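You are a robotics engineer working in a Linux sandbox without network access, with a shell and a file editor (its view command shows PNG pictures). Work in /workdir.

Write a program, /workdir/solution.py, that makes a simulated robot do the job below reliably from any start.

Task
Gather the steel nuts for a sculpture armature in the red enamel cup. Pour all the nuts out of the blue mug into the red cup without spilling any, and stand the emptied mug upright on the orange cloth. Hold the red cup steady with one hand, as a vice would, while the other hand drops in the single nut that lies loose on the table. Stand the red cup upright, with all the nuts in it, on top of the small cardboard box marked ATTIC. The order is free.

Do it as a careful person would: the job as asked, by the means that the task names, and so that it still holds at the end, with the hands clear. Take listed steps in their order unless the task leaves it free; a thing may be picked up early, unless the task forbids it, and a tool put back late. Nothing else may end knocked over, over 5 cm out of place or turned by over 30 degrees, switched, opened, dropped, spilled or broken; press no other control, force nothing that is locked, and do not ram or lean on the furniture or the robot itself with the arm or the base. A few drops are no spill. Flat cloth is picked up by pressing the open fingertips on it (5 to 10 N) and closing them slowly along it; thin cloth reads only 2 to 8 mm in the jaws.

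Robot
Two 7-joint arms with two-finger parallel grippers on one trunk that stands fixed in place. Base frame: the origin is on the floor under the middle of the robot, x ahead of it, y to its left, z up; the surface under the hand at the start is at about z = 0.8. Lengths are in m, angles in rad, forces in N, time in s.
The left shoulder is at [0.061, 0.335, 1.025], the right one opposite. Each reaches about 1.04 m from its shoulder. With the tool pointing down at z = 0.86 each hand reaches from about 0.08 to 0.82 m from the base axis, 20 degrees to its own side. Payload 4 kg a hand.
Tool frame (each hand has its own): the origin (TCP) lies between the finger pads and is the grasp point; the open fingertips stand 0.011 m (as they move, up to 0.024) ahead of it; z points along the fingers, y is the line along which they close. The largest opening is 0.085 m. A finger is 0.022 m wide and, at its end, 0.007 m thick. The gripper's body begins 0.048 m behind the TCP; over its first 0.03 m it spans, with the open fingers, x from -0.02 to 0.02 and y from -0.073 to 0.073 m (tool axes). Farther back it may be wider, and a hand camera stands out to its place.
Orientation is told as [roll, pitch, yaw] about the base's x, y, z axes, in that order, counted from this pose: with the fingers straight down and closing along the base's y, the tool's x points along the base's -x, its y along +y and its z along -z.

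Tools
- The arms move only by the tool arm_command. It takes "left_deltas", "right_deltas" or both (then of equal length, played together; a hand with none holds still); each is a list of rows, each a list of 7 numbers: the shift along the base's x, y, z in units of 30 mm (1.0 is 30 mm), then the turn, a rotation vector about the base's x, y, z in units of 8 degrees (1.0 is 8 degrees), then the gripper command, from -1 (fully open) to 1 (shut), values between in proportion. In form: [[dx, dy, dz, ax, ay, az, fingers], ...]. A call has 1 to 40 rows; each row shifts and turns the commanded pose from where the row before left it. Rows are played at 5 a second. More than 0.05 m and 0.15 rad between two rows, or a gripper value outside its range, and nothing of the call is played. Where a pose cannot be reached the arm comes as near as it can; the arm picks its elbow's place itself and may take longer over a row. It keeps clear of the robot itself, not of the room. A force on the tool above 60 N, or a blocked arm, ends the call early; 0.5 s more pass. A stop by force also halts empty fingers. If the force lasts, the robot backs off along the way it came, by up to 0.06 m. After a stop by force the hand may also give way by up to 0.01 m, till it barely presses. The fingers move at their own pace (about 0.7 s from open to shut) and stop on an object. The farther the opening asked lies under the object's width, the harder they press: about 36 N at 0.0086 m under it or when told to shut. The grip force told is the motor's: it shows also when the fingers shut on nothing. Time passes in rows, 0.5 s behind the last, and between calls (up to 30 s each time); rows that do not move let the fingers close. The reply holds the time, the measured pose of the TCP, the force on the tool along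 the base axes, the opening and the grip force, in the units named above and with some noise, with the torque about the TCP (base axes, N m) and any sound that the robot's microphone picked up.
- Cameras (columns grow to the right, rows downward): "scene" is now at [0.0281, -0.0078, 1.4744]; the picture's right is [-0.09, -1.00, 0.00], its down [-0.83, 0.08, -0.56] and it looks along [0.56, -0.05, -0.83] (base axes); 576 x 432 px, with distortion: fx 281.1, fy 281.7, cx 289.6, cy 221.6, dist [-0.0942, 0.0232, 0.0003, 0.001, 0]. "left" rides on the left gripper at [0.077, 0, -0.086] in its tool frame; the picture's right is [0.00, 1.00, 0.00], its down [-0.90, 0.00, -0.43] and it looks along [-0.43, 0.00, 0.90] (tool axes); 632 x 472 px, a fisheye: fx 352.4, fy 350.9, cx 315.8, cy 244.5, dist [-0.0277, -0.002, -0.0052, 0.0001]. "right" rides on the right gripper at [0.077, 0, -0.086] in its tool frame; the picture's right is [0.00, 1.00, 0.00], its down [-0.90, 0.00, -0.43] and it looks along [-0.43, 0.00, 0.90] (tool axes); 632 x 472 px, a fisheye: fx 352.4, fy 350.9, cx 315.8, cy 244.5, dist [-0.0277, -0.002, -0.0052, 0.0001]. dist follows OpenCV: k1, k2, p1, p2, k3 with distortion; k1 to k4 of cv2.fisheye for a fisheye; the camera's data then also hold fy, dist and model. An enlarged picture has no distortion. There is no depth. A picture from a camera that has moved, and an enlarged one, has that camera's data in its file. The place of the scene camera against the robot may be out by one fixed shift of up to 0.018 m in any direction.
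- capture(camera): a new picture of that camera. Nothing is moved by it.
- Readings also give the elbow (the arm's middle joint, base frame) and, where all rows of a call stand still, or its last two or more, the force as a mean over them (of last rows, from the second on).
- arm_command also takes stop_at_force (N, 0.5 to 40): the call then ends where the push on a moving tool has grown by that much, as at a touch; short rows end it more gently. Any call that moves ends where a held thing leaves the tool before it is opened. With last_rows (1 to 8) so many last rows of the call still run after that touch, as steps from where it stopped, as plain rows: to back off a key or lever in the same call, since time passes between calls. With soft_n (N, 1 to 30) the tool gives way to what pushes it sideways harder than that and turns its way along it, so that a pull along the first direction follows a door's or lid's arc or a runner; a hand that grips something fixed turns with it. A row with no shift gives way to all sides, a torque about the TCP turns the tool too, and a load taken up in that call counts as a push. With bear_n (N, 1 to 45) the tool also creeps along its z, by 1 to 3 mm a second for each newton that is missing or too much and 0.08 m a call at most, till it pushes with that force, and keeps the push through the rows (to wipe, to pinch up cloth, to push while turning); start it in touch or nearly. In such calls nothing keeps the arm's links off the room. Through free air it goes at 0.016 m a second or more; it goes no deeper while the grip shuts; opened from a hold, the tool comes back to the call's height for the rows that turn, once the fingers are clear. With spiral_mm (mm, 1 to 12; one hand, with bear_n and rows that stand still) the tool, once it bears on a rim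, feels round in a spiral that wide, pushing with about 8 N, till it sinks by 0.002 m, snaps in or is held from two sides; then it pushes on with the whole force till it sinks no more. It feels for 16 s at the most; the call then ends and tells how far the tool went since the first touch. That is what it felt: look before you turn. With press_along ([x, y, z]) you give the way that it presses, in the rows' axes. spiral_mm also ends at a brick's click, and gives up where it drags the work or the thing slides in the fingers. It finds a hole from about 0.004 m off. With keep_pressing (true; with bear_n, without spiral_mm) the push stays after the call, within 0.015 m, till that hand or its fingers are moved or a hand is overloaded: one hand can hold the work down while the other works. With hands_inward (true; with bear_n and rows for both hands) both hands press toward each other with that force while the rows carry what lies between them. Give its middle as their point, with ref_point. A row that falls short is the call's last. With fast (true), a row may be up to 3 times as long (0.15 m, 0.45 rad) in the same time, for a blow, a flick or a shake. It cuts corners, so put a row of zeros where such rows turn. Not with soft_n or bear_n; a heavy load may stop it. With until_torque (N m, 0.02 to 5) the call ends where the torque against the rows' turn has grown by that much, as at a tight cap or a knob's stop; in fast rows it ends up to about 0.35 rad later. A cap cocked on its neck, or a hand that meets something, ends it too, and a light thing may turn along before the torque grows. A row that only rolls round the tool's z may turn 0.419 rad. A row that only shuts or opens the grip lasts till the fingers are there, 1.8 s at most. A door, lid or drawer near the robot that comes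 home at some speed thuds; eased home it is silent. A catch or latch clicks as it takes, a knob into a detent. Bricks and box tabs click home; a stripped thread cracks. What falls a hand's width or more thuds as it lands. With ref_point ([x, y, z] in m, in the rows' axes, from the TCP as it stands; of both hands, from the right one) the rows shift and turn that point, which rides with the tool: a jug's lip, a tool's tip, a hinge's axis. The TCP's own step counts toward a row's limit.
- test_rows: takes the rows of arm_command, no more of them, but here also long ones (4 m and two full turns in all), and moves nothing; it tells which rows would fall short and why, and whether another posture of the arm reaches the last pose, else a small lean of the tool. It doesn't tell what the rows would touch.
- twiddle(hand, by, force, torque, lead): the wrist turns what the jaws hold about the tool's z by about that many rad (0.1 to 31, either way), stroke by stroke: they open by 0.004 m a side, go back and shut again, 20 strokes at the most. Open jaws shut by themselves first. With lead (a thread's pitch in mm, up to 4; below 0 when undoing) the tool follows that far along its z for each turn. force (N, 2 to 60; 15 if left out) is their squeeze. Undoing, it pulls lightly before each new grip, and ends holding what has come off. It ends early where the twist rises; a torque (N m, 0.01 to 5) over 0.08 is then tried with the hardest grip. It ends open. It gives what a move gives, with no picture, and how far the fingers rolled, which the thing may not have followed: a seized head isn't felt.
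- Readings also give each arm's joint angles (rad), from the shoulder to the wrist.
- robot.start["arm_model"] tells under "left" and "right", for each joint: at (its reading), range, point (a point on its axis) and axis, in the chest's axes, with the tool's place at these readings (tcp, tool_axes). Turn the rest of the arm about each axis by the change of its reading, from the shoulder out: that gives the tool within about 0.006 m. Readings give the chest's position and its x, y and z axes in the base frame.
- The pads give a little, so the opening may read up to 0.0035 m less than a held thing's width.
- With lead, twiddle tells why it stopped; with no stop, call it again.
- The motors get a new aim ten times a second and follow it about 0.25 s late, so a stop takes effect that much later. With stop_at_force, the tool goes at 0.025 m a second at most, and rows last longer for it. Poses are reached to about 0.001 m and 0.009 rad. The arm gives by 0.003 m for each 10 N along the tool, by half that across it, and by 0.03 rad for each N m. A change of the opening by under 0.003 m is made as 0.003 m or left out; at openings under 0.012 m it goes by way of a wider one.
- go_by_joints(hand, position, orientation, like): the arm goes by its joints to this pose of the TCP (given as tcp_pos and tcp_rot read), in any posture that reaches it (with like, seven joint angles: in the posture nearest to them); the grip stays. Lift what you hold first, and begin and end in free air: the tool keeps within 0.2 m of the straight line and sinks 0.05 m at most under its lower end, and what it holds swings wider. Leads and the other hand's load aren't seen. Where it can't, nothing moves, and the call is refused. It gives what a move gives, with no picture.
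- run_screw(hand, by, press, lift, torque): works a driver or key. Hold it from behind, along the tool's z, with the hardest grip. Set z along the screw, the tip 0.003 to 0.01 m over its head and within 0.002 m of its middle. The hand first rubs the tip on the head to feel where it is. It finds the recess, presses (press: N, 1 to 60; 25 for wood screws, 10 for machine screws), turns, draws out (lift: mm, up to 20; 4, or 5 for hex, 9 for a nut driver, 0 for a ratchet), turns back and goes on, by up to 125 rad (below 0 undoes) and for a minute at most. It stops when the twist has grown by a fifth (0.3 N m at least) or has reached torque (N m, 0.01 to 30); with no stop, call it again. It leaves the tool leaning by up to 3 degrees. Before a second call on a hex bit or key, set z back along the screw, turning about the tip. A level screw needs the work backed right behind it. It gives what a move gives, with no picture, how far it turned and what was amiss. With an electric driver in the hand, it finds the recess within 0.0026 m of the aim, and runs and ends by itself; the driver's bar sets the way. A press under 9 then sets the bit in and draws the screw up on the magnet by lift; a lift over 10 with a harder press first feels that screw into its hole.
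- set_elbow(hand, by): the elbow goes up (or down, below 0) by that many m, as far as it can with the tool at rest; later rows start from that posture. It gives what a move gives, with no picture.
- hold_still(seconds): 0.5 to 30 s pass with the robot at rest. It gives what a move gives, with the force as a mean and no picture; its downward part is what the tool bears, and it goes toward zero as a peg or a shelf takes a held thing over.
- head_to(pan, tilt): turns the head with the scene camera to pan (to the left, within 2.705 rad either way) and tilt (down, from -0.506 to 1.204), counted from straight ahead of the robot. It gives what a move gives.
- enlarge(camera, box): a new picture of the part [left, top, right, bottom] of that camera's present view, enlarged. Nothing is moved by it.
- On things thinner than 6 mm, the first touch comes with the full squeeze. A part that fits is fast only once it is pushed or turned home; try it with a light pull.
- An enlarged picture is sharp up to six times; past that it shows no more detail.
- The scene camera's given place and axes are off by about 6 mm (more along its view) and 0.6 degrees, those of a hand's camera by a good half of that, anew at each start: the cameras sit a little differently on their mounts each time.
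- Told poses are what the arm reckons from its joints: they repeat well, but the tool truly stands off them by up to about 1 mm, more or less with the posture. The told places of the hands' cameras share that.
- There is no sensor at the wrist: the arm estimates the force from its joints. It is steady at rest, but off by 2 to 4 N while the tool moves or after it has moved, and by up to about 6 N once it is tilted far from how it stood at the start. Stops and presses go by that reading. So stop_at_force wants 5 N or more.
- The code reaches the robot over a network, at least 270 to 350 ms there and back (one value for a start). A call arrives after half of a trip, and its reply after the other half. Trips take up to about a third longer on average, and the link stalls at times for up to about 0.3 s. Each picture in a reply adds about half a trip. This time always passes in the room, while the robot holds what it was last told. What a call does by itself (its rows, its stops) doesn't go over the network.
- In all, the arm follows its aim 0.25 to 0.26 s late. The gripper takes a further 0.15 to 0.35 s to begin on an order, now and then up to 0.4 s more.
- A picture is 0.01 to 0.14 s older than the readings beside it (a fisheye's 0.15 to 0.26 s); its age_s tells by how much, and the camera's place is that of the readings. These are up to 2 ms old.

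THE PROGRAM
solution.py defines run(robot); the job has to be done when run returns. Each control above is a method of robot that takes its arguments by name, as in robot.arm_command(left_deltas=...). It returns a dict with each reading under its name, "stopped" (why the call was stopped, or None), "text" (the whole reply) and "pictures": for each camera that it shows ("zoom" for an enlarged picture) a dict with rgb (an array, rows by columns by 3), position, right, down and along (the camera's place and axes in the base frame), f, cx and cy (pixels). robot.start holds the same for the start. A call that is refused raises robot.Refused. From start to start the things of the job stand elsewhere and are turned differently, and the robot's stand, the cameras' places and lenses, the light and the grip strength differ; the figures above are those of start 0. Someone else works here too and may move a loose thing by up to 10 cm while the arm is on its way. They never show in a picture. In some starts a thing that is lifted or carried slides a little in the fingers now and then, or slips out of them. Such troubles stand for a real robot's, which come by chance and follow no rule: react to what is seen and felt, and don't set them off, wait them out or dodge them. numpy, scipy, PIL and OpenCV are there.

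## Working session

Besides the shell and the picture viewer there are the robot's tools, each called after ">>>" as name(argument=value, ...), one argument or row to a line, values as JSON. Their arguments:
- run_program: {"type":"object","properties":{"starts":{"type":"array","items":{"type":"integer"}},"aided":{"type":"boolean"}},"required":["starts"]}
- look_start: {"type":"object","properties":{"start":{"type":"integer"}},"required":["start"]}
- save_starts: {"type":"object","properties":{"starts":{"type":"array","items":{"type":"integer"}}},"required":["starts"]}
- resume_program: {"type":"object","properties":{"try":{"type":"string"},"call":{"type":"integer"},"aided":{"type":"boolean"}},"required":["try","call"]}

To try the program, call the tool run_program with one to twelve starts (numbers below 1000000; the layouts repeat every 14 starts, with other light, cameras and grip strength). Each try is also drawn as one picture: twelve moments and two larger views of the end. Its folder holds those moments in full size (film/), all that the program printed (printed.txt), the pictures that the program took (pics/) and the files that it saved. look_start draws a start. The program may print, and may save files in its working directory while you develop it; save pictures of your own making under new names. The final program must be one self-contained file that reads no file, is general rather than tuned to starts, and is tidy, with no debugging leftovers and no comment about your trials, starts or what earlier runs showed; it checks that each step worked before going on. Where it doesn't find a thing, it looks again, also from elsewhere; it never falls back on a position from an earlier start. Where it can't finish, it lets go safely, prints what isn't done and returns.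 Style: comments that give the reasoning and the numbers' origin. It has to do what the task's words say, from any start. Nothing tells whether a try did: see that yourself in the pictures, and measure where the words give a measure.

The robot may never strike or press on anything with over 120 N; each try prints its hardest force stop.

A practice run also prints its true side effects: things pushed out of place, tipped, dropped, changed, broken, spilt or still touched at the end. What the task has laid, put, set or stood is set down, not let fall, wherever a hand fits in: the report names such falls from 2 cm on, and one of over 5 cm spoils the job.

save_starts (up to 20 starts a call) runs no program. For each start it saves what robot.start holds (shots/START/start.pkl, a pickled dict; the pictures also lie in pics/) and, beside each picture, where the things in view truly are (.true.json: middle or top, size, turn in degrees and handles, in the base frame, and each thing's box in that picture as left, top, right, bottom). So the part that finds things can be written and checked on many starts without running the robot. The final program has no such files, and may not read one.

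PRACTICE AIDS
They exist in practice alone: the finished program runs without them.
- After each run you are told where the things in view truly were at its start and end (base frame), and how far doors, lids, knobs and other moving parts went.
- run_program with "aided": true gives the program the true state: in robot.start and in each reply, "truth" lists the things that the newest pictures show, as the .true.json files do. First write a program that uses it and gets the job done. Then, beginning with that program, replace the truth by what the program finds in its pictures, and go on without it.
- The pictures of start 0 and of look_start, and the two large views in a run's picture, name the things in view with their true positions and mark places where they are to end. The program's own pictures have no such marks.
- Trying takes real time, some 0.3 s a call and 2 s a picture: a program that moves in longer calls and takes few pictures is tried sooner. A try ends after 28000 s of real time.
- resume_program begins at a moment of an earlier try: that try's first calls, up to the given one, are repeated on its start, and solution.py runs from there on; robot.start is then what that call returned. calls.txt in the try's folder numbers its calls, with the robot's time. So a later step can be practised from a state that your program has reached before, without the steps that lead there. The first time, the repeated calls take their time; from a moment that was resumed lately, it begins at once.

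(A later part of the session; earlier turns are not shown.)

```bash
cd /workdir; cat src/a_head.py
```

```text
"""Gather the steel nuts in the red enamel cup and stand it on the ATTIC box.

The steps, each checked in the pictures and repeated if it did not work:
  1. One hand grips the blue mug across its body, pours it into the red cup
     and stands it on the orange cloth.
  2. One hand picks up the loose nut; the other clamps the cup's rim while the
     nut is let go inside the cup.
  3. One hand carries the cup by its rim onto the box marked ATTIC.

Every grip and path is chosen from many candidates by its clearance to what the
cameras saw and by how far it keeps the arm from its joint limits.

Units are m, N and s. Angles are in degrees, except joint angles and rotation
vectors (rad). Poses are 4 x 4 matrices in the base frame.
"""
from dataclasses import dataclass, field
from itertools import product

import cv2
import numpy as np
from scipy import ndimage, optimize
from scipy.spatial.transform import Rotation

TABLE = 0.80                    # height of the table top
BOX_SIZE = (0.22, 0.16, 0.10)   # both small cardboard boxes
BOX_TOP = TABLE + BOX_SIZE[2]
CLOTH_SIDE = 0.177
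NUT_FLATS, NUT_HEIGHT = 0.019, 0.009    # an M12 nut
FULL_OPENING = 0.085
HANDS = ("left", "right")


@dataclass(frozen=True)
class Kind:
    """Size and colour of a vessel that is white inside."""
    name: str
    colour: str
    radius: float        # outside, at the rim
    white_radius: float  # where the white inside meets the coloured or black rim
    height: float
    handle_reach: float  # from the axis to the far side of the handle


MUG = Kind("blue mug", "blue", 0.039, 0.0372, 0.095, 0.077)
CUP = Kind("red cup", "red", 0.043, 0.0400, 0.080, 0.075)


class Setback(Exception):
    """A step did not go as meant; the hands are put in order and it is tried again."""


# ---------------------------------------------------------------- geometry

def turned(vectors):
    """Rotation matrices for rotation vectors, of any leading shape."""
    vectors = np.asarray(vectors, float)
    return Rotation.from_rotvec(vectors.reshape(-1, 3)).as_matrix().reshape(vectors.shape + (3,))


def turn_between(start, end):
    """Rotation vectors (base axes) that take the poses start to the poses end."""
    change = end[..., :3, :3] @ np.swapaxes(start[..., :3, :3], -1, -2)
    return Rotation.from_matrix(change.reshape(-1, 3, 3)).as_rotvec().reshape(change.shape[:-1])


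def shift(x=0.0, y=0.0, z=0.0):
    pose = np.eye(4)
    pose[:3, 3] = x, y, z
    return pose


def yaw(angle):
    c, s = np.cos(np.radians(angle)), np.sin(np.radians(angle))
    return np.array([[c, -s, 0, 0], [s, c, 0, 0], [0, 0, 1, 0], [0, 0, 0, 1]])


def pitch(angle):
    c, s = np.cos(np.radians(angle)), np.sin(np.radians(angle))
    return np.array([[c, 0, s, 0], [0, 1, 0, 0], [-s, 0, c, 0], [0, 0, 0, 1]])


def pointing(azimuth, dip, camera_above=True):
    """A tool that points toward azimuth, dip below level, its jaws closing level."""
    return yaw(azimuth) @ pitch(90 + dip) @ yaw(180 if camera_above else 0)


def wrapped(angle):
    return (np.asarray(angle) + 180) % 360 - 180


def heading(vector):
    return float(np.degrees(np.arctan2(vector[1], vector[0])))


def circle(radius, count):
    """Points on a level circle round the origin."""
    angles = np.arange(count) * 2 * np.pi / count
    return radius * np.c_[np.cos(angles), np.sin(angles), np.zeros(count)]


def apply(poses, points):
    """The points (n, 3) carried by each of the poses (..., 4, 4)."""
    return points @ np.swapaxes(poses[..., :3, :3], -1, -2) + poses[..., None, :3, 3]


def blend(start, end, share):
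    """Poses a share of the way from start to end, as the arm's rows would go."""
    pose = start + share * (end - start)
    pose[..., :3, :3] = turned(share * turn_between(start, end)) @ start[..., :3, :3]
    return pose


def subdivided(paths):
    """Paths (count, waypoints, 4, 4) in steps of at most 4 cm and 0.3 rad."""
    poses = [paths[:, 0]]
    for k in range(paths.shape[1] - 1):
        start, end = paths[:, k], paths[:, k + 1]
        steps = int(1 + max(np.linalg.norm(end[:, :3, 3] - start[:, :3, 3], axis=1).max() / 0.04,
                            np.linalg.norm(turn_between(start, end), axis=1).max() / 0.3))
        poses += [blend(start, end, (n + 1) / steps) for n in range(steps)]
    return np.stack(poses, axis=1)


# ---------------------------------------------------------------- the arms

class Arm:
    """Kinematics of one arm, for many postures at a time."""

    def __init__(self, model, chest):
        self.rest = np.array(model["at"])
        self.limits = np.array(model["range"]).T
        self.points = np.array(model["point"]) + chest
        axes = np.array(model["axis"])
        self.axes = axes / np.linalg.norm(axes, axis=1, keepdims=True)
        self.tool = shift(*(np.array(model["tcp"]) + chest))
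        self.tool[:3, :3] = Rotation.from_matrix(np.array(model["tool_axes"]).T).as_matrix()

    def chain(self, joints):
        """The tool's poses, and a point on and the direction of each joint's axis."""
        link = np.tile(np.eye(4), (len(joints), 1, 1))
        points, axes = [], []
        for j, (point, axis) in enumerate(zip(self.points, self.axes)):
            points.append(link[:, :3, :3] @ point + link[:, :3, 3])
            axes.append(link[:, :3, :3] @ axis)
            link[:, :3, :3] = link[:, :3, :3] @ turned(np.outer(joints[:, j] - self.rest[j], axis))
            link[:, :3, 3] = points[-1] - link[:, :3, :3] @ point
        return link @ self.tool, np.stack(points, axis=1), np.stack(axes, axis=1)

    def solve(self, joints, goals, rounds, free=np.ones(7)):
        """The least joint motion toward the goals, and whether they were reached."""
        for _ in range(rounds):
            tools, points, axes = self.chain(joints)
            error = np.c_[goals[:, :3, 3] - tools[:, :3, 3], turn_between(tools, goals)]
            levers = np.cross(axes, tools[:, None, :3, 3] - points)
            effect = np.concatenate([levers, axes], axis=2) * free[:, None]
            damped = np.swapaxes(effect, 1, 2) @ effect + 1e-4 * np.eye(6)
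            step = (effect @ np.linalg.solve(damped, error[..., None]))[..., 0]
            joints = joints + step / np.maximum(1, np.abs(step).max(axis=1, keepdims=True) / 0.5)
        return joints, np.linalg.norm(error[:, :3], axis=1) < 0.01

    def postures(self, goals):
        """Both wrist flips of an elbow-up posture for each goal: (2, count, 7)."""
        seed = np.r_[0.0, 0.5, -0.2, 1.6, 0.0, 1.0, 0.0]
        free = np.r_[1, 1, 0, 1, 1, 1, 1]   # the upper arm's roll is what swings the elbow out
        joints = self.solve(np.tile(seed, (len(goals), 1)), goals, 25, free)[0]
        flipped = joints * [1, 1, 1, 1, 1, -1, 1] + [0, 0, 0, 0, np.pi, 0, np.pi]
        both = np.stack([joints, self.solve(flipped, goals, 3, free)[0]])
        return (both + np.pi) % (2 * np.pi) - np.pi

    def follow(self, joints, paths):
        """Follow finely divided paths as the robot does, by the least joint motion.

        Gives the last postures, the ease, and the elbows and wrists on the way.
        The ease (rad) is the least distance to a joint limit, to a stretched
        elbow or to a straight wrist, where the joints would have to whip round.
        """
        ease, links = np.full(len(paths), np.inf), []
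        for k in range(paths.shape[1]):
            joints, reached = self.solve(joints, paths[:, k], 3)
            to_limit = np.minimum(joints - self.limits[0], self.limits[1] - joints).min(axis=1)
            to_straight = np.minimum(joints[:, 3] - 0.25, np.abs(joints[:, 5]) - 0.1)
            ease = np.minimum(ease, np.where(reached, np.minimum(to_limit, to_straight), -1))
            links.append(self.chain(joints)[1][:, [3, 5]])
        return joints, ease, np.stack(links, axis=1)


def fingertip(opening):
    """How far the tips stand ahead of the TCP: 11 mm when open, 24 mm when shut."""
    return 0.024 - 0.013 * (opening / FULL_OPENING) ** 2.5


def hand_balls(opening):
    """The hand and wrist as balls (x, y, z, radius) in the tool frame; fingers first."""
    half, tip = opening / 2, fingertip(opening)
    pairs = [(0, half + 0.003, tip - 0.010, 0.010),     # fingertip
             (0, half + 0.005, tip - 0.027, 0.012),     # root of the pad
             (0, half + 0.014, tip - 0.053, 0.019),     # knuckle
             (0, 0.050, -0.072, 0.023),                 # outer link
             (0.056, 0.030, -0.160, 0.023)]             # white camera bar on the wrist
    singles = [(0, 0, -0.085, 0.037), (0, 0, -0.125, 0.044),              # gripper body
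               (0.080, 0, -0.103, 0.028), (0.055, 0, -0.125, 0.020),      # hand camera, its bracket
               (0.056, 0, -0.160, 0.023), (0, 0, -0.170, 0.048),
               (0, 0, -0.215, 0.048), (0, 0, -0.260, 0.048), (0, 0, -0.310, 0.062)]
    return np.array([(x, side * y, z, r) for x, y, z, r in pairs for side in (1, -1)] + singles)


def carried(balls, pose):
    """Balls given in the frame pose, told in the frame that pose is told in."""
    return np.c_[apply(pose, balls[:, :3]), balls[:, 3]]


def forearm_balls(links):
    """Balls along the forearm, from the elbows and wrists (..., 2, 3)."""
    shares = np.linspace(0, 0.8, 5)[:, None]
    centres = links[..., :1, :] * (1 - shares) + links[..., 1:, :] * shares
    return centres, np.r_[0.065, 0.05, 0.05, 0.05, 0.05]


# ---------------------------------------------------------------- the things on the table

@dataclass
class Vessel:
    kind: Kind
    foot: np.ndarray    # middle of its base
    handle: float       # azimuth of the handle

    @property
    def pose(self):
        """Origin in the middle of the base, x toward the handle."""
        return shift(*self.foot) @ yaw(self.handle)

    def handle_balls(self):
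        """The handle's loop, in the vessel's own frame."""
        kind = self.kind
        angles = np.radians([-60, -30, 0, 30, 60])
        out = kind.radius + (kind.handle_reach - kind.radius - 0.007) * np.cos(angles)
        up = kind.height * (0.6 + 0.27 * np.sin(angles))
        return np.c_[out, np.zeros(5), up, np.full(5, 0.008)]

    def balls(self):
        """The whole outline, in the vessel's own frame."""
        rings = [circle(self.kind.radius - 0.002, 12) + [0, 0, z]
                 for z in np.linspace(0.002, self.kind.height - 0.002, 4)]
        return np.r_[np.c_[np.concatenate(rings), np.full(48, 0.002)], self.handle_balls()]


def column_distance(outside, top, points):
    """Distance to an upright solid, given the distance from its footprint."""
    return np.hypot(np.maximum(outside, 0), np.maximum(points[..., 2] - top, 0))


def ball_distance(balls, points):
    return np.min([np.linalg.norm(points - ball[:3], axis=-1) - ball[3] for ball in balls], axis=0)


class Grid:
    """A level raster: rows run along x and columns along y."""

    def __init__(self, low, high, step):
        self.low, self.step = np.array(low, float), step
        self.shape = tuple(np.round((np.array(high) - self.low) / step).astype(int) + 1)

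    @classmethod
    def around(cls, centre, half, step):
        return cls(centre[:2] - half, centre[:2] + half, step)

    def points(self, z):
        cells = np.moveaxis(np.indices(self.shape), 0, -1)
        return np.dstack([self.place(cells), np.full(self.shape, z)])

    def place(self, cells):
        return self.low + self.step * np.asarray(cells)

    def lookup(self, raster, points):
        cells = np.clip(np.round((points[..., :2] - self.low) / self.step).astype(int),
                        0, np.array(self.shape) - 1)
        return raster[cells[..., 0], cells[..., 1]]


WORKTOP = Grid((0.12, -0.62), (1.02, 0.66), 0.004)     # all that either hand can reach


@dataclass
class Room:
    """What the hands have to keep clear of."""
    vessels: dict = field(default_factory=dict)   # by kind
    boxes: dict = field(default_factory=dict)     # by label: the pose of the lid's middle
    clutter: list = field(default_factory=list)   # (top, distance from it on WORKTOP)
    cloth: np.ndarray = None                      # its middle
    nuts: list = field(default_factory=list)      # the pose of each loose nut, x toward a flat

    def clearance(self, points, radii, gripped=None, carrying=None, table=True):
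        """Least gap between the balls (count, steps, n, 3) and the room, for each of count.

        Of the vessel being gripped only the handle counts; the one being carried is left out.
        """
        distances = [points[..., 2] - TABLE] if table else []
        distances += [column_distance(WORKTOP.lookup(raster, points), top, points)
                      for top, raster in self.clutter]
        for lid in self.boxes.values():
            local = np.abs((points - lid[:3, 3]) @ lid[:3, :2]) - np.array(BOX_SIZE[:2]) / 2
            outside = np.linalg.norm(np.maximum(local, 0), axis=-1)
            distances.append(column_distance(outside, BOX_TOP, points))
        for kind, vessel in self.vessels.items():
            if kind is not carrying:
                distances.append(ball_distance(carried(vessel.handle_balls(), vessel.pose), points))
            if kind is not carrying and kind is not gripped:
                outside = np.linalg.norm(points[..., :2] - vessel.foot[:2], axis=-1) - kind.radius
                distances.append(column_distance(outside, vessel.foot[2] + kind.height, points))
        # The robot's neck is a pole on the base axis.
        distances.append(np.linalg.norm(points[..., :2], axis=-1) - 0.07)
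        return (np.min(distances, axis=0) - radii).min(axis=(1, 2))
```

```bash
cd /workdir; cat src/c_plan.py
```

```text
# ---------------------------------------------------------------- choosing grips and paths

AZIMUTHS = np.arange(0, 360, 15)
HOVER = 1.06            # go_by_joints may sink 5 cm; from here that still clears everything
STANDOFF = 0.09         # a grip is approached along the fingers from this far
LOW, HIGH = 0.845, 0.925    # a carried vessel's base: over flat things, over the boxes
RIM_OPENING = 0.04      # jaws round the cup's 6 mm rim: 17 mm to spare on either side
NUT_OPENING = 0.04

# The pour: (tilt, the lip's distance short of the cup's axis, its height over the rim).
# Steel on glaze slides from about 20 degrees, so 130 leaves nothing behind. The nuts
# leave at about 0.4 m/s and fly 25 mm before they are under the rim; a lip 15 mm short
# of the axis leaves 2 cm to the cup's wall on both sides of their flight.
POUR = [(20, 0.060, 0.070), (40, 0.040, 0.058), (60, 0.026, 0.044), (80, 0.018, 0.027),
        (95, 0.016, 0.018), (112, 0.015, 0.017), (130, 0.013, 0.017)]


@dataclass
class Plan:
    score: float
    path: np.ndarray    # tool poses
    start: np.ndarray   # joint angles at the first pose
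    end: np.ndarray     # and at the last


def raised(pose, height):
    return shift(z=height) @ pose


def at_height(pose, z):
    return raised(pose, z - pose[2, 3])


def backed(pose, distance):
    return pose @ shift(z=-distance)


def rank(room, arm, paths, opening, joints=None, load=None, bonus=0.0, **ignored):
    """The workable ones of the paths as plans, best first.

    Without joints the arm may take up any posture at the first pose. load is the
    balls of what is carried; they are judged between lift-off and setting down.
    Clearance counts up to 3 cm and ease up to 0.5 rad; more of either is no better.
    """
    paths = np.array(paths)
    bonus = np.broadcast_to(bonus, len(paths))
    fine, balls = subdivided(paths), hand_balls(opening)
    gaps = room.clearance(apply(fine, balls[:, :3]), balls[:, 3], **ignored)
    kept = np.flatnonzero(gaps > 0.006)
    if load is not None and len(kept):
        aloft = apply(subdivided(paths[kept, 1:-1]), load[:, :3])
        gaps[kept] = np.minimum(gaps[kept], room.clearance(aloft, load[:, 3], **ignored))
        kept = np.flatnonzero(gaps > 0.006)
    if not len(kept):
        return []
    if joints is None:
        starts, kept = arm.postures(paths[kept, 0]).reshape(-1, 7), np.tile(kept, 2)
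    else:
        starts = np.tile(joints, (len(kept), 1))
    ends, ease, links = arm.follow(starts, fine[kept])
    gaps = np.minimum(gaps[kept], room.clearance(*forearm_balls(links)))
    scores = (np.minimum(gaps / 0.03, 1) + np.minimum(ease / 0.5, 1) + bonus[kept]
              - 0.04 * np.abs(ends - starts).sum(axis=1))
    return [Plan(scores[n], paths[kept[n]], starts[n], ends[n])
            for n in np.argsort(-scores) if gaps[n] > 0.006 and ease[n] > 0.05]


def with_sequel(plans, sequel, compared=4):
    """The plan that is best together with the best of what sequel(plan) offers after it."""
    pairs = []
    for plan in plans[:40]:
        pairs += [(plan.score + after.score, plan) for after in sequel(plan)[:1]]
        if len(pairs) == compared:
            break
    return max(pairs, key=lambda pair: pair[0])[1] if pairs else None


def approach(grip):
    near = backed(grip, STANDOFF)
    return [at_height(near, max(HOVER, near[2, 3] + 0.02)), near, grip]


def load_of(vessel, tool):
    return carried(vessel.balls(), np.linalg.inv(tool) @ vessel.pose)


def mug_grips(room, arm):
    """Jaws across the mug's body, from the side, the camera above so that it sees inside.

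    The palm is 48 mm behind the TCP. Gripping 24 mm under the rim, with the TCP
    3 mm short of the axis, keeps it 5 mm off the rim at these dips.
    """
    axis = shift(*room.vessels[MUG].foot) @ shift(z=MUG.height - 0.024)
    paths = [approach(backed(axis @ pointing(azimuth, dip), 0.003))
             for azimuth, dip in product(AZIMUTHS, (25, 35))]
    return rank(room, arm, paths, FULL_OPENING, gripped=MUG)


def pours(room, arm, joints, tool, mug):
    """Paths from the mug, upright in the hand at tool, to the end of the pour.

    The nuts go over the rim at a lip some way aside of where the hand points. As
    the mug tips, it is also swung round the cup's axis, so that the wrist can
    stay on its own side.
    """
    cup_rim = shift(*room.vessels[CUP].foot) @ shift(z=CUP.height)
    azimuth = heading(tool[:3, 2])
    paths, bonus = [], []
    for aside, base in product((-60, -45, -30, 30, 45, 60), (LOW, HIGH)):
        if abs(wrapped(azimuth + aside - mug.handle)) < 40:
            continue
        lip = shift(*mug.foot) @ yaw(azimuth + aside) @ shift(x=MUG.radius, z=MUG.height)
        beside = (0, 0.08, base + MUG.height - cup_rim[2, 3])
        tilting = [shift(x=-short, z=over) @ pitch(tilt) @ np.linalg.inv(lip) @ tool
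                   for tilt, short, over in [beside] + POUR]
        tilting = [yaw(azimuth - heading(pose[:3, 2])) @ pose for pose in tilting]
        for first, swing in product(range(-60, 61, 15), (-30, 0, 30)):
            turns = np.linspace(first, first + swing, len(tilting))
            poses = [cup_rim @ yaw(turn) @ pose for turn, pose in zip(turns, tilting)]
            paths.append([tool, raised(tool, base - mug.foot[2])] + poses + poses[-1:])
            # What slips out of the fingers just above the table stays upright.
            bonus.append(0.4 * (base == LOW))
    return rank(room, arm, paths, 2 * MUG.radius, joints, load_of(mug, tool), bonus, carrying=MUG)


def carries(room, arm, joints, tool, vessel, goal, opening):
    """Paths that stand the vessel, upright in the hand at tool, on the point goal.

    It stays low for as much of the way as is free, and may turn as it goes.
    """
    foot = shift(*vessel.foot)
    grip = np.linalg.inv(foot) @ tool
    start, goal = vessel.foot[:2], np.asarray(goal)
    paths, bonus = [], []
    for turn, low_share, bow in product(np.arange(-135, 136, 15), (0, 0.3, 0.6, 1), (0, -0.08, 0.08)):
        if low_share == 1 and goal[2] > LOW:
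            continue
        across = np.array([start[1] - goal[1], goal[0] - start[0]])
        across *= bow / max(np.linalg.norm(across), 0.05)

        def passing(share, z):
            place = start + share * (goal[:2] - start) + across * np.sin(np.pi * share)
            return shift(*place, z) @ yaw(share * turn) @ grip

        first = max(LOW, vessel.foot[2]) if low_share else HIGH
        last = LOW if low_share == 1 else HIGH
        paths.append([tool, passing(0, first), passing(low_share / 2, first), passing(low_share, first),
                      passing(low_share, last), passing((1 + low_share) / 2, last), passing(1, last),
                      passing(1, goal[2])])
        bonus.append(0.4 * low_share - abs(bow))
    return rank(room, arm, paths, opening, joints, load_of(vessel, tool), bonus, carrying=vessel.kind)


def rim_grips(room, arm, dips):
    """One finger inside the cup and one outside, the camera below and out of the way.

    The hand leans along the rim, so the pads lie flat on the wall. The TCP is
    4 mm under the rim: the tips reach 2 cm down and the knuckles stay above it.
    """
    cup = room.vessels[CUP]
    paths = [approach(shift(*cup.foot) @ yaw(azimuth) @ shift(y=side * 0.040, z=CUP.height - 0.004)
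                      @ pointing(0, dip, camera_above=False))
             for azimuth, side, dip in product(AZIMUTHS, (1, -1), dips)]
    return rank(room, arm, paths, RIM_OPENING, gripped=CUP)


def nut_grips(room, arm, nut):
    """Jaws across two of the nut's flats, the tips 2 mm over the surface.

    A hand that leans reaches farther, but holds the nut with a corner of its pads.
    """
    paths, bonus = [], []
    for azimuth, lean in product(range(30, 390, 60), (0, 15, -15, 28, -28)):
        corner = 0.011 * abs(np.sin(np.radians(lean)))
        tips = nut @ shift(z=0.002 + corner) @ pointing(azimuth, 90 - lean)
        paths.append(approach(backed(tips, fingertip(NUT_FLATS) - corner / 2)))
        bonus.append(-abs(lean) / 50)
    return rank(room, arm, paths, NUT_OPENING, bonus=bonus, table=False)


def drops(room, arm, joints, tool, hold):
    """Paths from the lifted nut into the cup that the other hand holds at the pose hold.

    The hands lean apart like a V, and the nut goes into the half of the mouth that
    the holding hand leaves free, 25 mm deep: there the knuckles are about to meet
    the rim. The second pose is where to wait until the cup is held.
    """
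    free_side = shift(*room.vessels[CUP].foot) @ yaw(heading(hold[:3, 2]))
    holder, balls = carried(hand_balls(0.006), hold), hand_balls(NUT_FLATS + 0.012)
    paths, bonus = [], []
    for swing, (lean, depth), spin in product((-50, -25, 0, 25, 50), ((22, 0.025), (30, 0.020), (38, 0.015)),
                                              range(0, 360, 30)):
        tips = free_side @ shift(x=0.004, z=CUP.height - depth) @ pointing(180 + swing, 90 - lean) @ yaw(spin)
        inside = backed(tips, fingertip(NUT_FLATS))
        over = backed(inside, 0.07)
        wait = shift(*(free_side @ yaw(swing))[:3, 0] * 0.10) @ over
        gap = (ball_distance(holder, apply(np.array([wait, over, inside]), balls[:, :3])) - balls[:, 3]).min()
        if gap > 0.008:
            paths.append([tool, wait, over, inside])
            bonus.append(min(gap / 0.025, 1))
    return rank(room, arm, paths, NUT_FLATS, joints, bonus=bonus, gripped=CUP) if paths else []
```

```bash
cd /workdir; cat src/d_job.py; cat dev/log.py dev/aid.py dev/truth.py dev/cam.py
```

```text
# ---------------------------------------------------------------- driving the robot

FAST = (0.045, 0.14)      # shift (m) and turn (rad) per row: just under the limits of a row
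STEADY = (0.020, 0.10)    # with a load
SLOW = (0.008, 0.06)      # next to things, and while the nuts slide
DOWNWARD = np.diag([-1.0, 1.0, -1.0])    # the tool's axes when roll, pitch and yaw are 0
# Where an idle hand waits: out of the other's way, its camera facing the table's middle.
PARKED = {"left": shift(0.50, 0.40, 1.12) @ pointing(-90, 50),
          "right": shift(0.50, -0.40, 1.12) @ pointing(90, 50)}


def other(hand):
    return HANDS[1 - HANDS.index(hand)]


class Body:
    """The robot's hands and cameras, in terms of poses and openings."""

    def __init__(self, robot):
        self.robot, self.readings = robot, robot.start
        chest = np.array(robot.start["chest position"])
        self.arms = {hand: Arm(robot.start["arm_model"][hand], chest) for hand in HANDS}
        self.asked = dict.fromkeys(HANDS, FULL_OPENING)

    def tool(self, hand):
        pose = shift(*self.readings[hand + "_tcp_pos"])
        pose[:3, :3] = Rotation.from_euler("xyz", self.readings[hand + "_tcp_rot"]).as_matrix() @ DOWNWARD
        return pose

    def joints(self, hand):
        return np.array(self.readings[hand + "_joint angles"])

    def opening(self, hand):
        return self.readings[hand + "_finger_gap"]

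    def rows(self, hand, poses, pace):
        rows, last = [], self.tool(hand)
        fingers = 1 - 2 * self.asked[hand] / FULL_OPENING
        for pose in poses:
            step, turn = pose[:3, 3] - last[:3, 3], turn_between(last, pose)
            count = int(1 + max(np.linalg.norm(step) / pace[0], np.linalg.norm(turn) / pace[1]))
            rows += [np.r_[step / 0.03 / count, np.degrees(turn) / 8 / count, fingers].tolist()] * count
            last = pose
        return rows

    def can_follow(self, hand, poses):
        """Ask the robot itself; a test takes long rows, so a whole path fits in one."""
        rows = self.rows(hand, poses, (0.3, 1.0))
        return "every row is in reach" in self.robot.test_rows(**{hand + "_deltas": rows})["text"]

    def try_move(self, hand, poses, pace, **options):
        """Go through the poses; gives why the robot stopped early, or None."""
        rows = self.rows(hand, poses, pace)
        for first in range(0, len(rows), 40):
            self.readings = self.robot.arm_command(**{hand + "_deltas": rows[first:first + 40]}, **options)
            if self.readings["stopped"]:
                return self.readings["stopped"]
        if np.linalg.norm(self.tool(hand)[:3, 3] - poses[-1][:3, 3]) > 0.008:
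            return "it fell short"
        return None

    def move(self, hand, poses, pace, **options):
        why = self.try_move(hand, poses, pace, **options)
        if why:
            raise Setback(f"the {hand} hand did not get there: {why}")

    def set_jaws(self, hand, opening):
        if opening != self.asked[hand]:
            self.asked[hand] = opening
            row = [0.0] * 6 + [1 - 2 * opening / FULL_OPENING]
            self.readings = self.robot.arm_command(**{hand + "_deltas": [row]})

    def wait(self, seconds):
        self.readings = self.robot.hold_still(seconds=seconds)

    def travel(self, hand, pose, like):
        """A long way through free air, into the posture like."""
        angles = Rotation.from_matrix(pose[:3, :3] @ DOWNWARD).as_euler("xyz")
        try:
            self.readings = self.robot.go_by_joints(hand=hand, position=pose[:3, 3].tolist(),
                                                    orientation=angles.tolist(), like=like.tolist())
        except self.robot.Refused as why:
            raise Setback(f"the {hand} arm found no way: {why}")
        if self.readings["stopped"]:
            raise Setback(f"the {hand} arm was stopped: {self.readings['stopped']}")

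    def withdraw(self, hand):
        """Draw the fingers back along themselves, then rise into free air."""
        if self.tool(hand)[2, 3] < HOVER - 0.02:
            self.try_move(hand, [backed(self.tool(hand), 0.05)], STEADY)
            self.try_move(hand, [at_height(self.tool(hand), max(HOVER, self.tool(hand)[2, 3]))], FAST)

    def park(self, hand):
        if np.linalg.norm(self.tool(hand)[:3, 3] - PARKED[hand][:3, 3]) > 0.02:
            self.withdraw(hand)
            postures = self.arms[hand].postures(PARKED[hand][None])[:, 0]
            self.travel(hand, PARKED[hand], min(postures, key=lambda q: np.abs(q - self.joints(hand)).max()))

    def look(self, *cameras):
        return [self.robot.capture(camera=camera)["pictures"][camera] for camera in cameras]


# ---------------------------------------------------------------- the job

MOVED = 0.02    # a thing this far from where it was planned for needs a new plan


class Job:
    def __init__(self, robot):
        self.body, self.room = Body(robot), Room()
        self.held = {}      # by hand: the kind of vessel and its pose in the tool frame
        self.poured = False

    def survey(self):
        for hand in HANDS:
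            self.body.park(hand)
        pictures = self.body.look("scene", *HANDS)
        room = self.room
        room.vessels = {kind: find_vessel(pictures, kind) for kind in (MUG, CUP)}
        room.boxes = find_boxes(pictures)
        room.cloth = find_cloth(pictures)
        room.nuts = find_nuts(pictures)
        room.clutter = find_clutter(pictures)

    def choose(self, hands, planner, what):
        """The first of the hands for which planner(arm) has a plan, and that plan."""
        for hand in hands:
            plan = planner(self.body.arms[hand])
            if plan:
                return hand, plan
        raise Setback(f"no way to {what}")

    def confirmed(self, hand, plans, what):
        """The best of the plans that the robot says it can follow."""
        for plan in plans[:6]:
            if self.body.can_follow(hand, plan.path[1:]):
                return plan
        raise Setback(f"no way to {what}")

    def reach(self, hand, plan, opening, place, locate, name):
        """Bring the open jaws round the thing at place, looking again at each stage."""
        body, planned = self.body, plan.path[-1]
        body.set_jaws(hand, opening)
        body.travel(hand, plan.path[0], plan.start)

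        def corrected():
            seen = locate(body.look(hand))
            if seen is None or np.linalg.norm(seen - place) > MOVED:
                raise Setback(f"the {name} is not where it was")
            return shift(*(seen - place)) @ planned

        body.move(hand, [backed(corrected(), STANDOFF)], FAST)
        body.move(hand, [backed(corrected(), 0.045)], STEADY)
        grip = corrected()
        body.move(hand, [backed(grip, 0.04), grip], SLOW, stop_at_force=12)

    def grip_vessel(self, hand, plan, kind):
        opening, width = (FULL_OPENING, 2 * MUG.radius) if kind is MUG else (RIM_OPENING, 0.005)

        def locate(pictures):
            seen = find_vessel(pictures, kind)
            if seen:
                self.room.vessels[kind] = seen
                return seen.foot

        self.reach(hand, plan, opening, self.room.vessels[kind].foot, locate, kind.name)
        self.body.set_jaws(hand, 0)
        if abs(self.body.opening(hand) - width) > 0.0045:
            raise Setback(f"the jaws missed the {kind.name}")
        self.held[hand] = kind, np.linalg.inv(self.body.tool(hand)) @ self.room.vessels[kind].pose

    def in_hand(self, hand):
        kind, grip = self.held[hand]
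        pose = self.body.tool(hand) @ grip
        return Vessel(kind, pose[:3, 3], heading(pose[:3, 0]))

    def stand(self, hand, locate, name):
        """Carry the held vessel to the point that locate finds, set it down and let go."""
        body, kind = self.body, self.held[hand][0]
        goal = locate()
        for _ in range(3):
            plan = self.confirmed(hand, carries(self.room, body.arms[hand], body.joints(hand), body.tool(hand),
                                                self.in_hand(hand), goal, body.opening(hand)),
                                  f"carry the {kind.name} to the {name}")
            body.move(hand, plan.path[1:-1], STEADY)
            planned, goal = goal, locate()
            if np.linalg.norm(goal - planned) < MOVED:
                return self.set_down(hand, goal[2])
        raise Setback(f"the {name} does not stay in its place")

    def set_down(self, hand, level):
        body = self.body
        for _ in range(3):
            before = body.tool(hand)
            body.try_move(hand, [raised(before, level - self.in_hand(hand).foot[2] - 0.012)], SLOW, stop_at_force=7)
            if self.in_hand(hand).foot[2] < level + 0.005 or before[2, 3] - body.tool(hand)[2, 3] < 0.003:
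                break
        kind = self.held.pop(hand)[0]
        body.set_jaws(hand, FULL_OPENING if kind is MUG else RIM_OPENING)
        body.withdraw(hand)

    def empty_the_mug(self):
        body, room = self.body, self.room

        def planner(arm):
            return with_sequel(mug_grips(room, arm),
                               lambda grip: pours(room, arm, grip.end, grip.path[-1], room.vessels[MUG]))

        hand, plan = self.choose(("right", "left"), planner, "pour the mug")
        self.grip_vessel(hand, plan, MUG)
        plan = self.confirmed(hand, pours(room, body.arms[hand], body.joints(hand), body.tool(hand),
                                          self.in_hand(hand)), "pour the mug")
        place, path = room.vessels[CUP].foot, plan.path[2:-1]
        body.move(hand, plan.path[1:3], STEADY)
        for poses, pace in ((path[1:4], STEADY), (path[4:], SLOW)):
            cup = room.vessels[CUP] = find_vessel(body.look(hand, other(hand)), CUP)
            if np.linalg.norm(cup.foot - place) > MOVED:
                raise Setback("the cup is not where it was")
            body.move(hand, shift(*(cup.foot - place)) @ poses, pace)
        body.wait(0.8)
        body.look(hand)
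        body.move(hand, shift(*(cup.foot - place)) @ path[-2::-1], STEADY)
        self.poured = True
        self.stand(hand, lambda: find_cloth(body.look("scene", *HANDS)), "cloth")

    def add_a_nut(self):
        body, room = self.body, self.room
        nut = room.nuts[0]
        hand, plan = self.choose(("right", "left"), lambda arm: next(iter(nut_grips(room, arm, nut)), None),
                                 "pick up the nut")
        holder = other(hand)

        def locate(pictures):
            return min((seen[:3, 3] for seen in find_nuts(pictures)), default=None,
                       key=lambda place: np.linalg.norm(place - nut[:3, 3]))

        self.reach(hand, plan, NUT_OPENING, nut[:3, 3], locate, "nut")
        body.set_jaws(hand, 0)
        if abs(body.opening(hand) - NUT_FLATS) > 0.005:
            raise Setback("the jaws missed the nut")
        body.move(hand, [backed(body.tool(hand), 0.04), at_height(backed(body.tool(hand), 0.04), 0.95)], STEADY)
        body.look(hand)

        def ways_in(hold):
            return drops(room, body.arms[hand], body.joints(hand), body.tool(hand), hold.path[-1])

        hold = with_sequel(rim_grips(room, body.arms[holder], (45,)), ways_in, 8)
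        if hold is None:
            raise Setback("no way to hold the cup")
        plan, place = self.confirmed(hand, ways_in(hold), "bring the nut to the cup"), room.vessels[CUP].foot
        body.move(hand, plan.path[1:2], STEADY)
        self.grip_vessel(holder, hold, CUP)
        over, inside = shift(*(room.vessels[CUP].foot - place)) @ plan.path[2:]
        body.move(hand, [over], STEADY)
        body.look(hand)
        body.move(hand, [inside], SLOW, stop_at_force=12)
        body.look(hand, holder, "scene")
        body.set_jaws(hand, NUT_FLATS + 0.012)
        body.move(hand, [over], STEADY)
        body.look(hand)
        body.move(hand, plan.path[1:2], STEADY)
        del self.held[holder]
        body.set_jaws(holder, RIM_OPENING)
        body.withdraw(holder)

    def shelve_the_cup(self):
        body, room = self.body, self.room
        lid = room.boxes["ATTIC"][:3, 3]

        def planner(arm):
            return with_sequel(rim_grips(room, arm, (60, 50)),
                               lambda grip: carries(room, arm, grip.end, grip.path[-1], room.vessels[CUP], lid, 0.006))

        hand, plan = self.choose(("left", "right"), planner, "carry the cup")
        self.grip_vessel(hand, plan, CUP)

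        def locate():
            room.boxes = find_boxes(body.look("scene", *HANDS))
            return room.boxes["ATTIC"][:3, 3]

        self.stand(hand, locate, "box")


def run(robot):
    job = Job(robot)
    for step in (job.empty_the_mug, job.add_a_nut, job.shelve_the_cup):
        for _ in range(3):
            try:
                job.survey()
                step()
                break
            except Setback as why:
                print("Setback:", why)
                job.body.wait(1)
                job.body.look("scene", *HANDS)
                for hand in HANDS:
                    if hand in job.held and job.body.opening(hand) > 0.002:
                        return
                    job.held.pop(hand, None)
                    job.body.set_jaws(hand, 0.04 if job.body.asked[hand] < 0.05 and job.body.opening(hand) < .06 else FULL_OPENING)
    job.survey()

# ======== development only: logging wrapper
import pickle, time as _time, sys as _sys
_TRUTH={}; _N=[0]; _NUTS=[]
class _Log:
    def __init__(s,robot):
        s.r=robot; s.start=robot.start; s.Refused=robot.Refused; s.last=robot.start; s.note(robot.start); s.dump(robot.start,'start')
    def note(s,rep):
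        T=rep.get('truth') or []
        for t in T:
            if t['name']=='stored box': _TRUTH['CELLAR' if t['centre'][1]>.33 and abs(t['yaw']+90)<1 else 'ATTIC']=t
            elif t['name']!='steel nut': _TRUTH[t['name']]=t
        if rep.get('pictures'): _NUTS.append([t for t in T if t['name']=='steel nut'])
    def dump(s,rep,tag):
        for c,p in rep['pictures'].items():
            p=dict(p); p['rgb']=cv2.imencode('.png',p['rgb'])[1]; _N[0]+=1
            st={k:v for k,v in s.last.items() if k not in('pictures','truth','text')}
            pickle.dump(dict(camera=c,picture=p,truth=rep.get('truth'),known=dict(_TRUTH),readings=st,tag=tag),open(f'p{_N[0]:03d}_{c}.pkl','wb'))
    def __getattr__(s,name):
        f=getattr(s.r,name)
        def g(**kw):
            f0=_sys._getframe(1); tag=[]
            while f0 and f0.f_code.co_name!='run': tag.append(f0.f_code.co_name); f0=f0.f_back
            tag='<'.join(t for t in tag if t[0]!='<' and t not in('try_move','look'))
            try: rep=f(**kw)
            except s.Refused as e: print('   REFUSED',name,tag,e); raise
            s.note(rep)
            if 'time' in rep:
                s.last=rep; h=kw.get('hand') or ('left' if 'left_deltas' in kw else 'right')
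                extra=[l for l in rep['text'].split('\n') if not l.startswith(('left_','right_','time','chest','head','left joints','right joints'))]
                print(f"  {rep['time']:6.1f} {h[0]} {tag[:44]:44s}",rep[h+'_tcp_pos'],'F',rep[h+'_wrist_force'],'gap',rep[h+'_finger_gap'],'q',np.round(rep[h+'_joint angles'],2).tolist(),*[e[:150] for e in extra])
            elif name=='test_rows':
                if 'every row is in reach' not in rep['text']: print('   TEST',rep['text'][:300])
            if rep.get('pictures'):
                s.dump(rep,tag)
                if rep.get('truth') and VERBOSE: print(f'     p{_N[0]}',list(rep['pictures'])[0],' '.join(f"{t['name'][:6]}{t['centre']}{'t%d'%t['tilt'] if t.get('tilt') else ''}" for t in rep['truth'] if t['name'] in('mug','enamel mug','steel nut')))
            return rep
        return g
VERBOSE=True
_run=run
def run(robot):
    _run(_Log(robot))

# ======== development only: truth in place of perception
def find_vessel(pictures,kind):
    t=_TRUTH['mug' if kind is MUG else 'enamel mug']; y=np.radians(t['yaw']); o=.019 if kind is MUG else .016
    return Vessel(kind,np.r_[np.array(t['centre'][:2])-o*np.array([np.cos(y),np.sin(y)]),t['foot_top_z'][0]],t['yaw'])
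def find_boxes(pictures):
    return {k:shift(*_TRUTH[k]['centre'][:2],.9)@yaw(_TRUTH[k]['yaw']) for k in('ATTIC','CELLAR') if k in _TRUTH}
def find_cloth(pictures): return np.array(_TRUTH['duster']['centre'])
def find_nuts(pictures):
    out=[]
    for T in _NUTS[-len(pictures):]:
        for t in T:
            c=np.array(t['centre'])
            if c[2]<.82 and all(np.linalg.norm(c[:2]-find_vessel(0,k).foot[:2])>.04 for k in(MUG,CUP)): out.append(shift(c[0],c[1],t['foot_top_z'][0])@yaw(t['yaw']+30))
    return out
def find_clutter(pictures):
    P=WORKTOP.points(0)
    def rect(n):
        t=_TRUTH[n]; l=np.abs((P-[*t['centre'][:2],0])@yaw(t['yaw'])[:3,:2])-np.array(t['size'][:2])/2; return np.linalg.norm(np.maximum(l,0),axis=-1)
    return [(.838,np.minimum(rect('moisture meter'),rect('stuffed envelope'))),(.92,rect('cash box'))]
import json,pickle
def things(i):
    out=[]
    for c in ['scene','left','right']:
        for t in json.load(open(f'/workdir/shots/{i}/pics/000_{c}.true.json'))['things']:
            if not any(o['name']==t['name'] and o['centre']==t['centre'] for o in out): out.append(t)
    return out
def start(i): return pickle.load(open(f'/workdir/shots/{i}/start.pkl','rb'))
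if __name__=='__main__':
  for i in range(20):
    s=start(i)
    print('==',i,s['left_tcp_pos'],s['right_tcp_pos'],s['head pan, tilt'],s['chest position'])
    T=things(i)
    for t in sorted(T,key=lambda t:t['name']):
        if t['name'] in('mug','enamel mug','stored box'): print('  ',t['name'],t['centre'],t['size'],t['yaw'],t['foot_top_z'],t.get('handles'))
        if t['name']=='duster': print('   duster',t['centre'],t['corners'])
    print('   nuts',[(t['centre']) for t in T if t['name']=='steel nut'],{tuple(t['size']) for t in T if t['name']=='steel nut'})
    print('   other',sorted({t['name'] for t in T}-{'mug','enamel mug','stored box','duster','steel nut'}))
import json, numpy as np, cv2
from PIL import Image
def load(path):
    d=json.load(open(path.replace('.png','.json')))
    for k in ('position','right','down','along','dist'):
        if k in d: d[k]=np.array(d[k],float)
    d['rgb']=np.array(Image.open(path).convert('RGB'))
    return d
def project(p,P):
    q=(np.asarray(P,float)-p['position'])@np.array([p['right'],p['down'],p['along']]).T
    x,y,z=q[...,0],q[...,1],q[...,2]
    k=p.get('dist')
    if p.get('model')=='fisheye':
        r=np.hypot(x,y); t=np.arctan2(r,z)
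        s=t*(1+k[0]*t**2+k[1]*t**4+k[2]*t**6+k[3]*t**8)/np.maximum(r,1e-9)
        u,v=x*s,y*s
    else:
        u,v=x/z,y/z
        if k is not None:
            r2=u*u+v*v; s=1+k[0]*r2+k[1]*r2**2+k[4]*r2**3
            u,v=u*s+2*k[2]*u*v+k[3]*(r2+2*u*u), v*s+k[2]*(r2+2*v*v)+2*k[3]*u*v
    return np.stack([p['cx']+p['f']*u,p['cy']+p.get('fy',p['f'])*v],-1)
```

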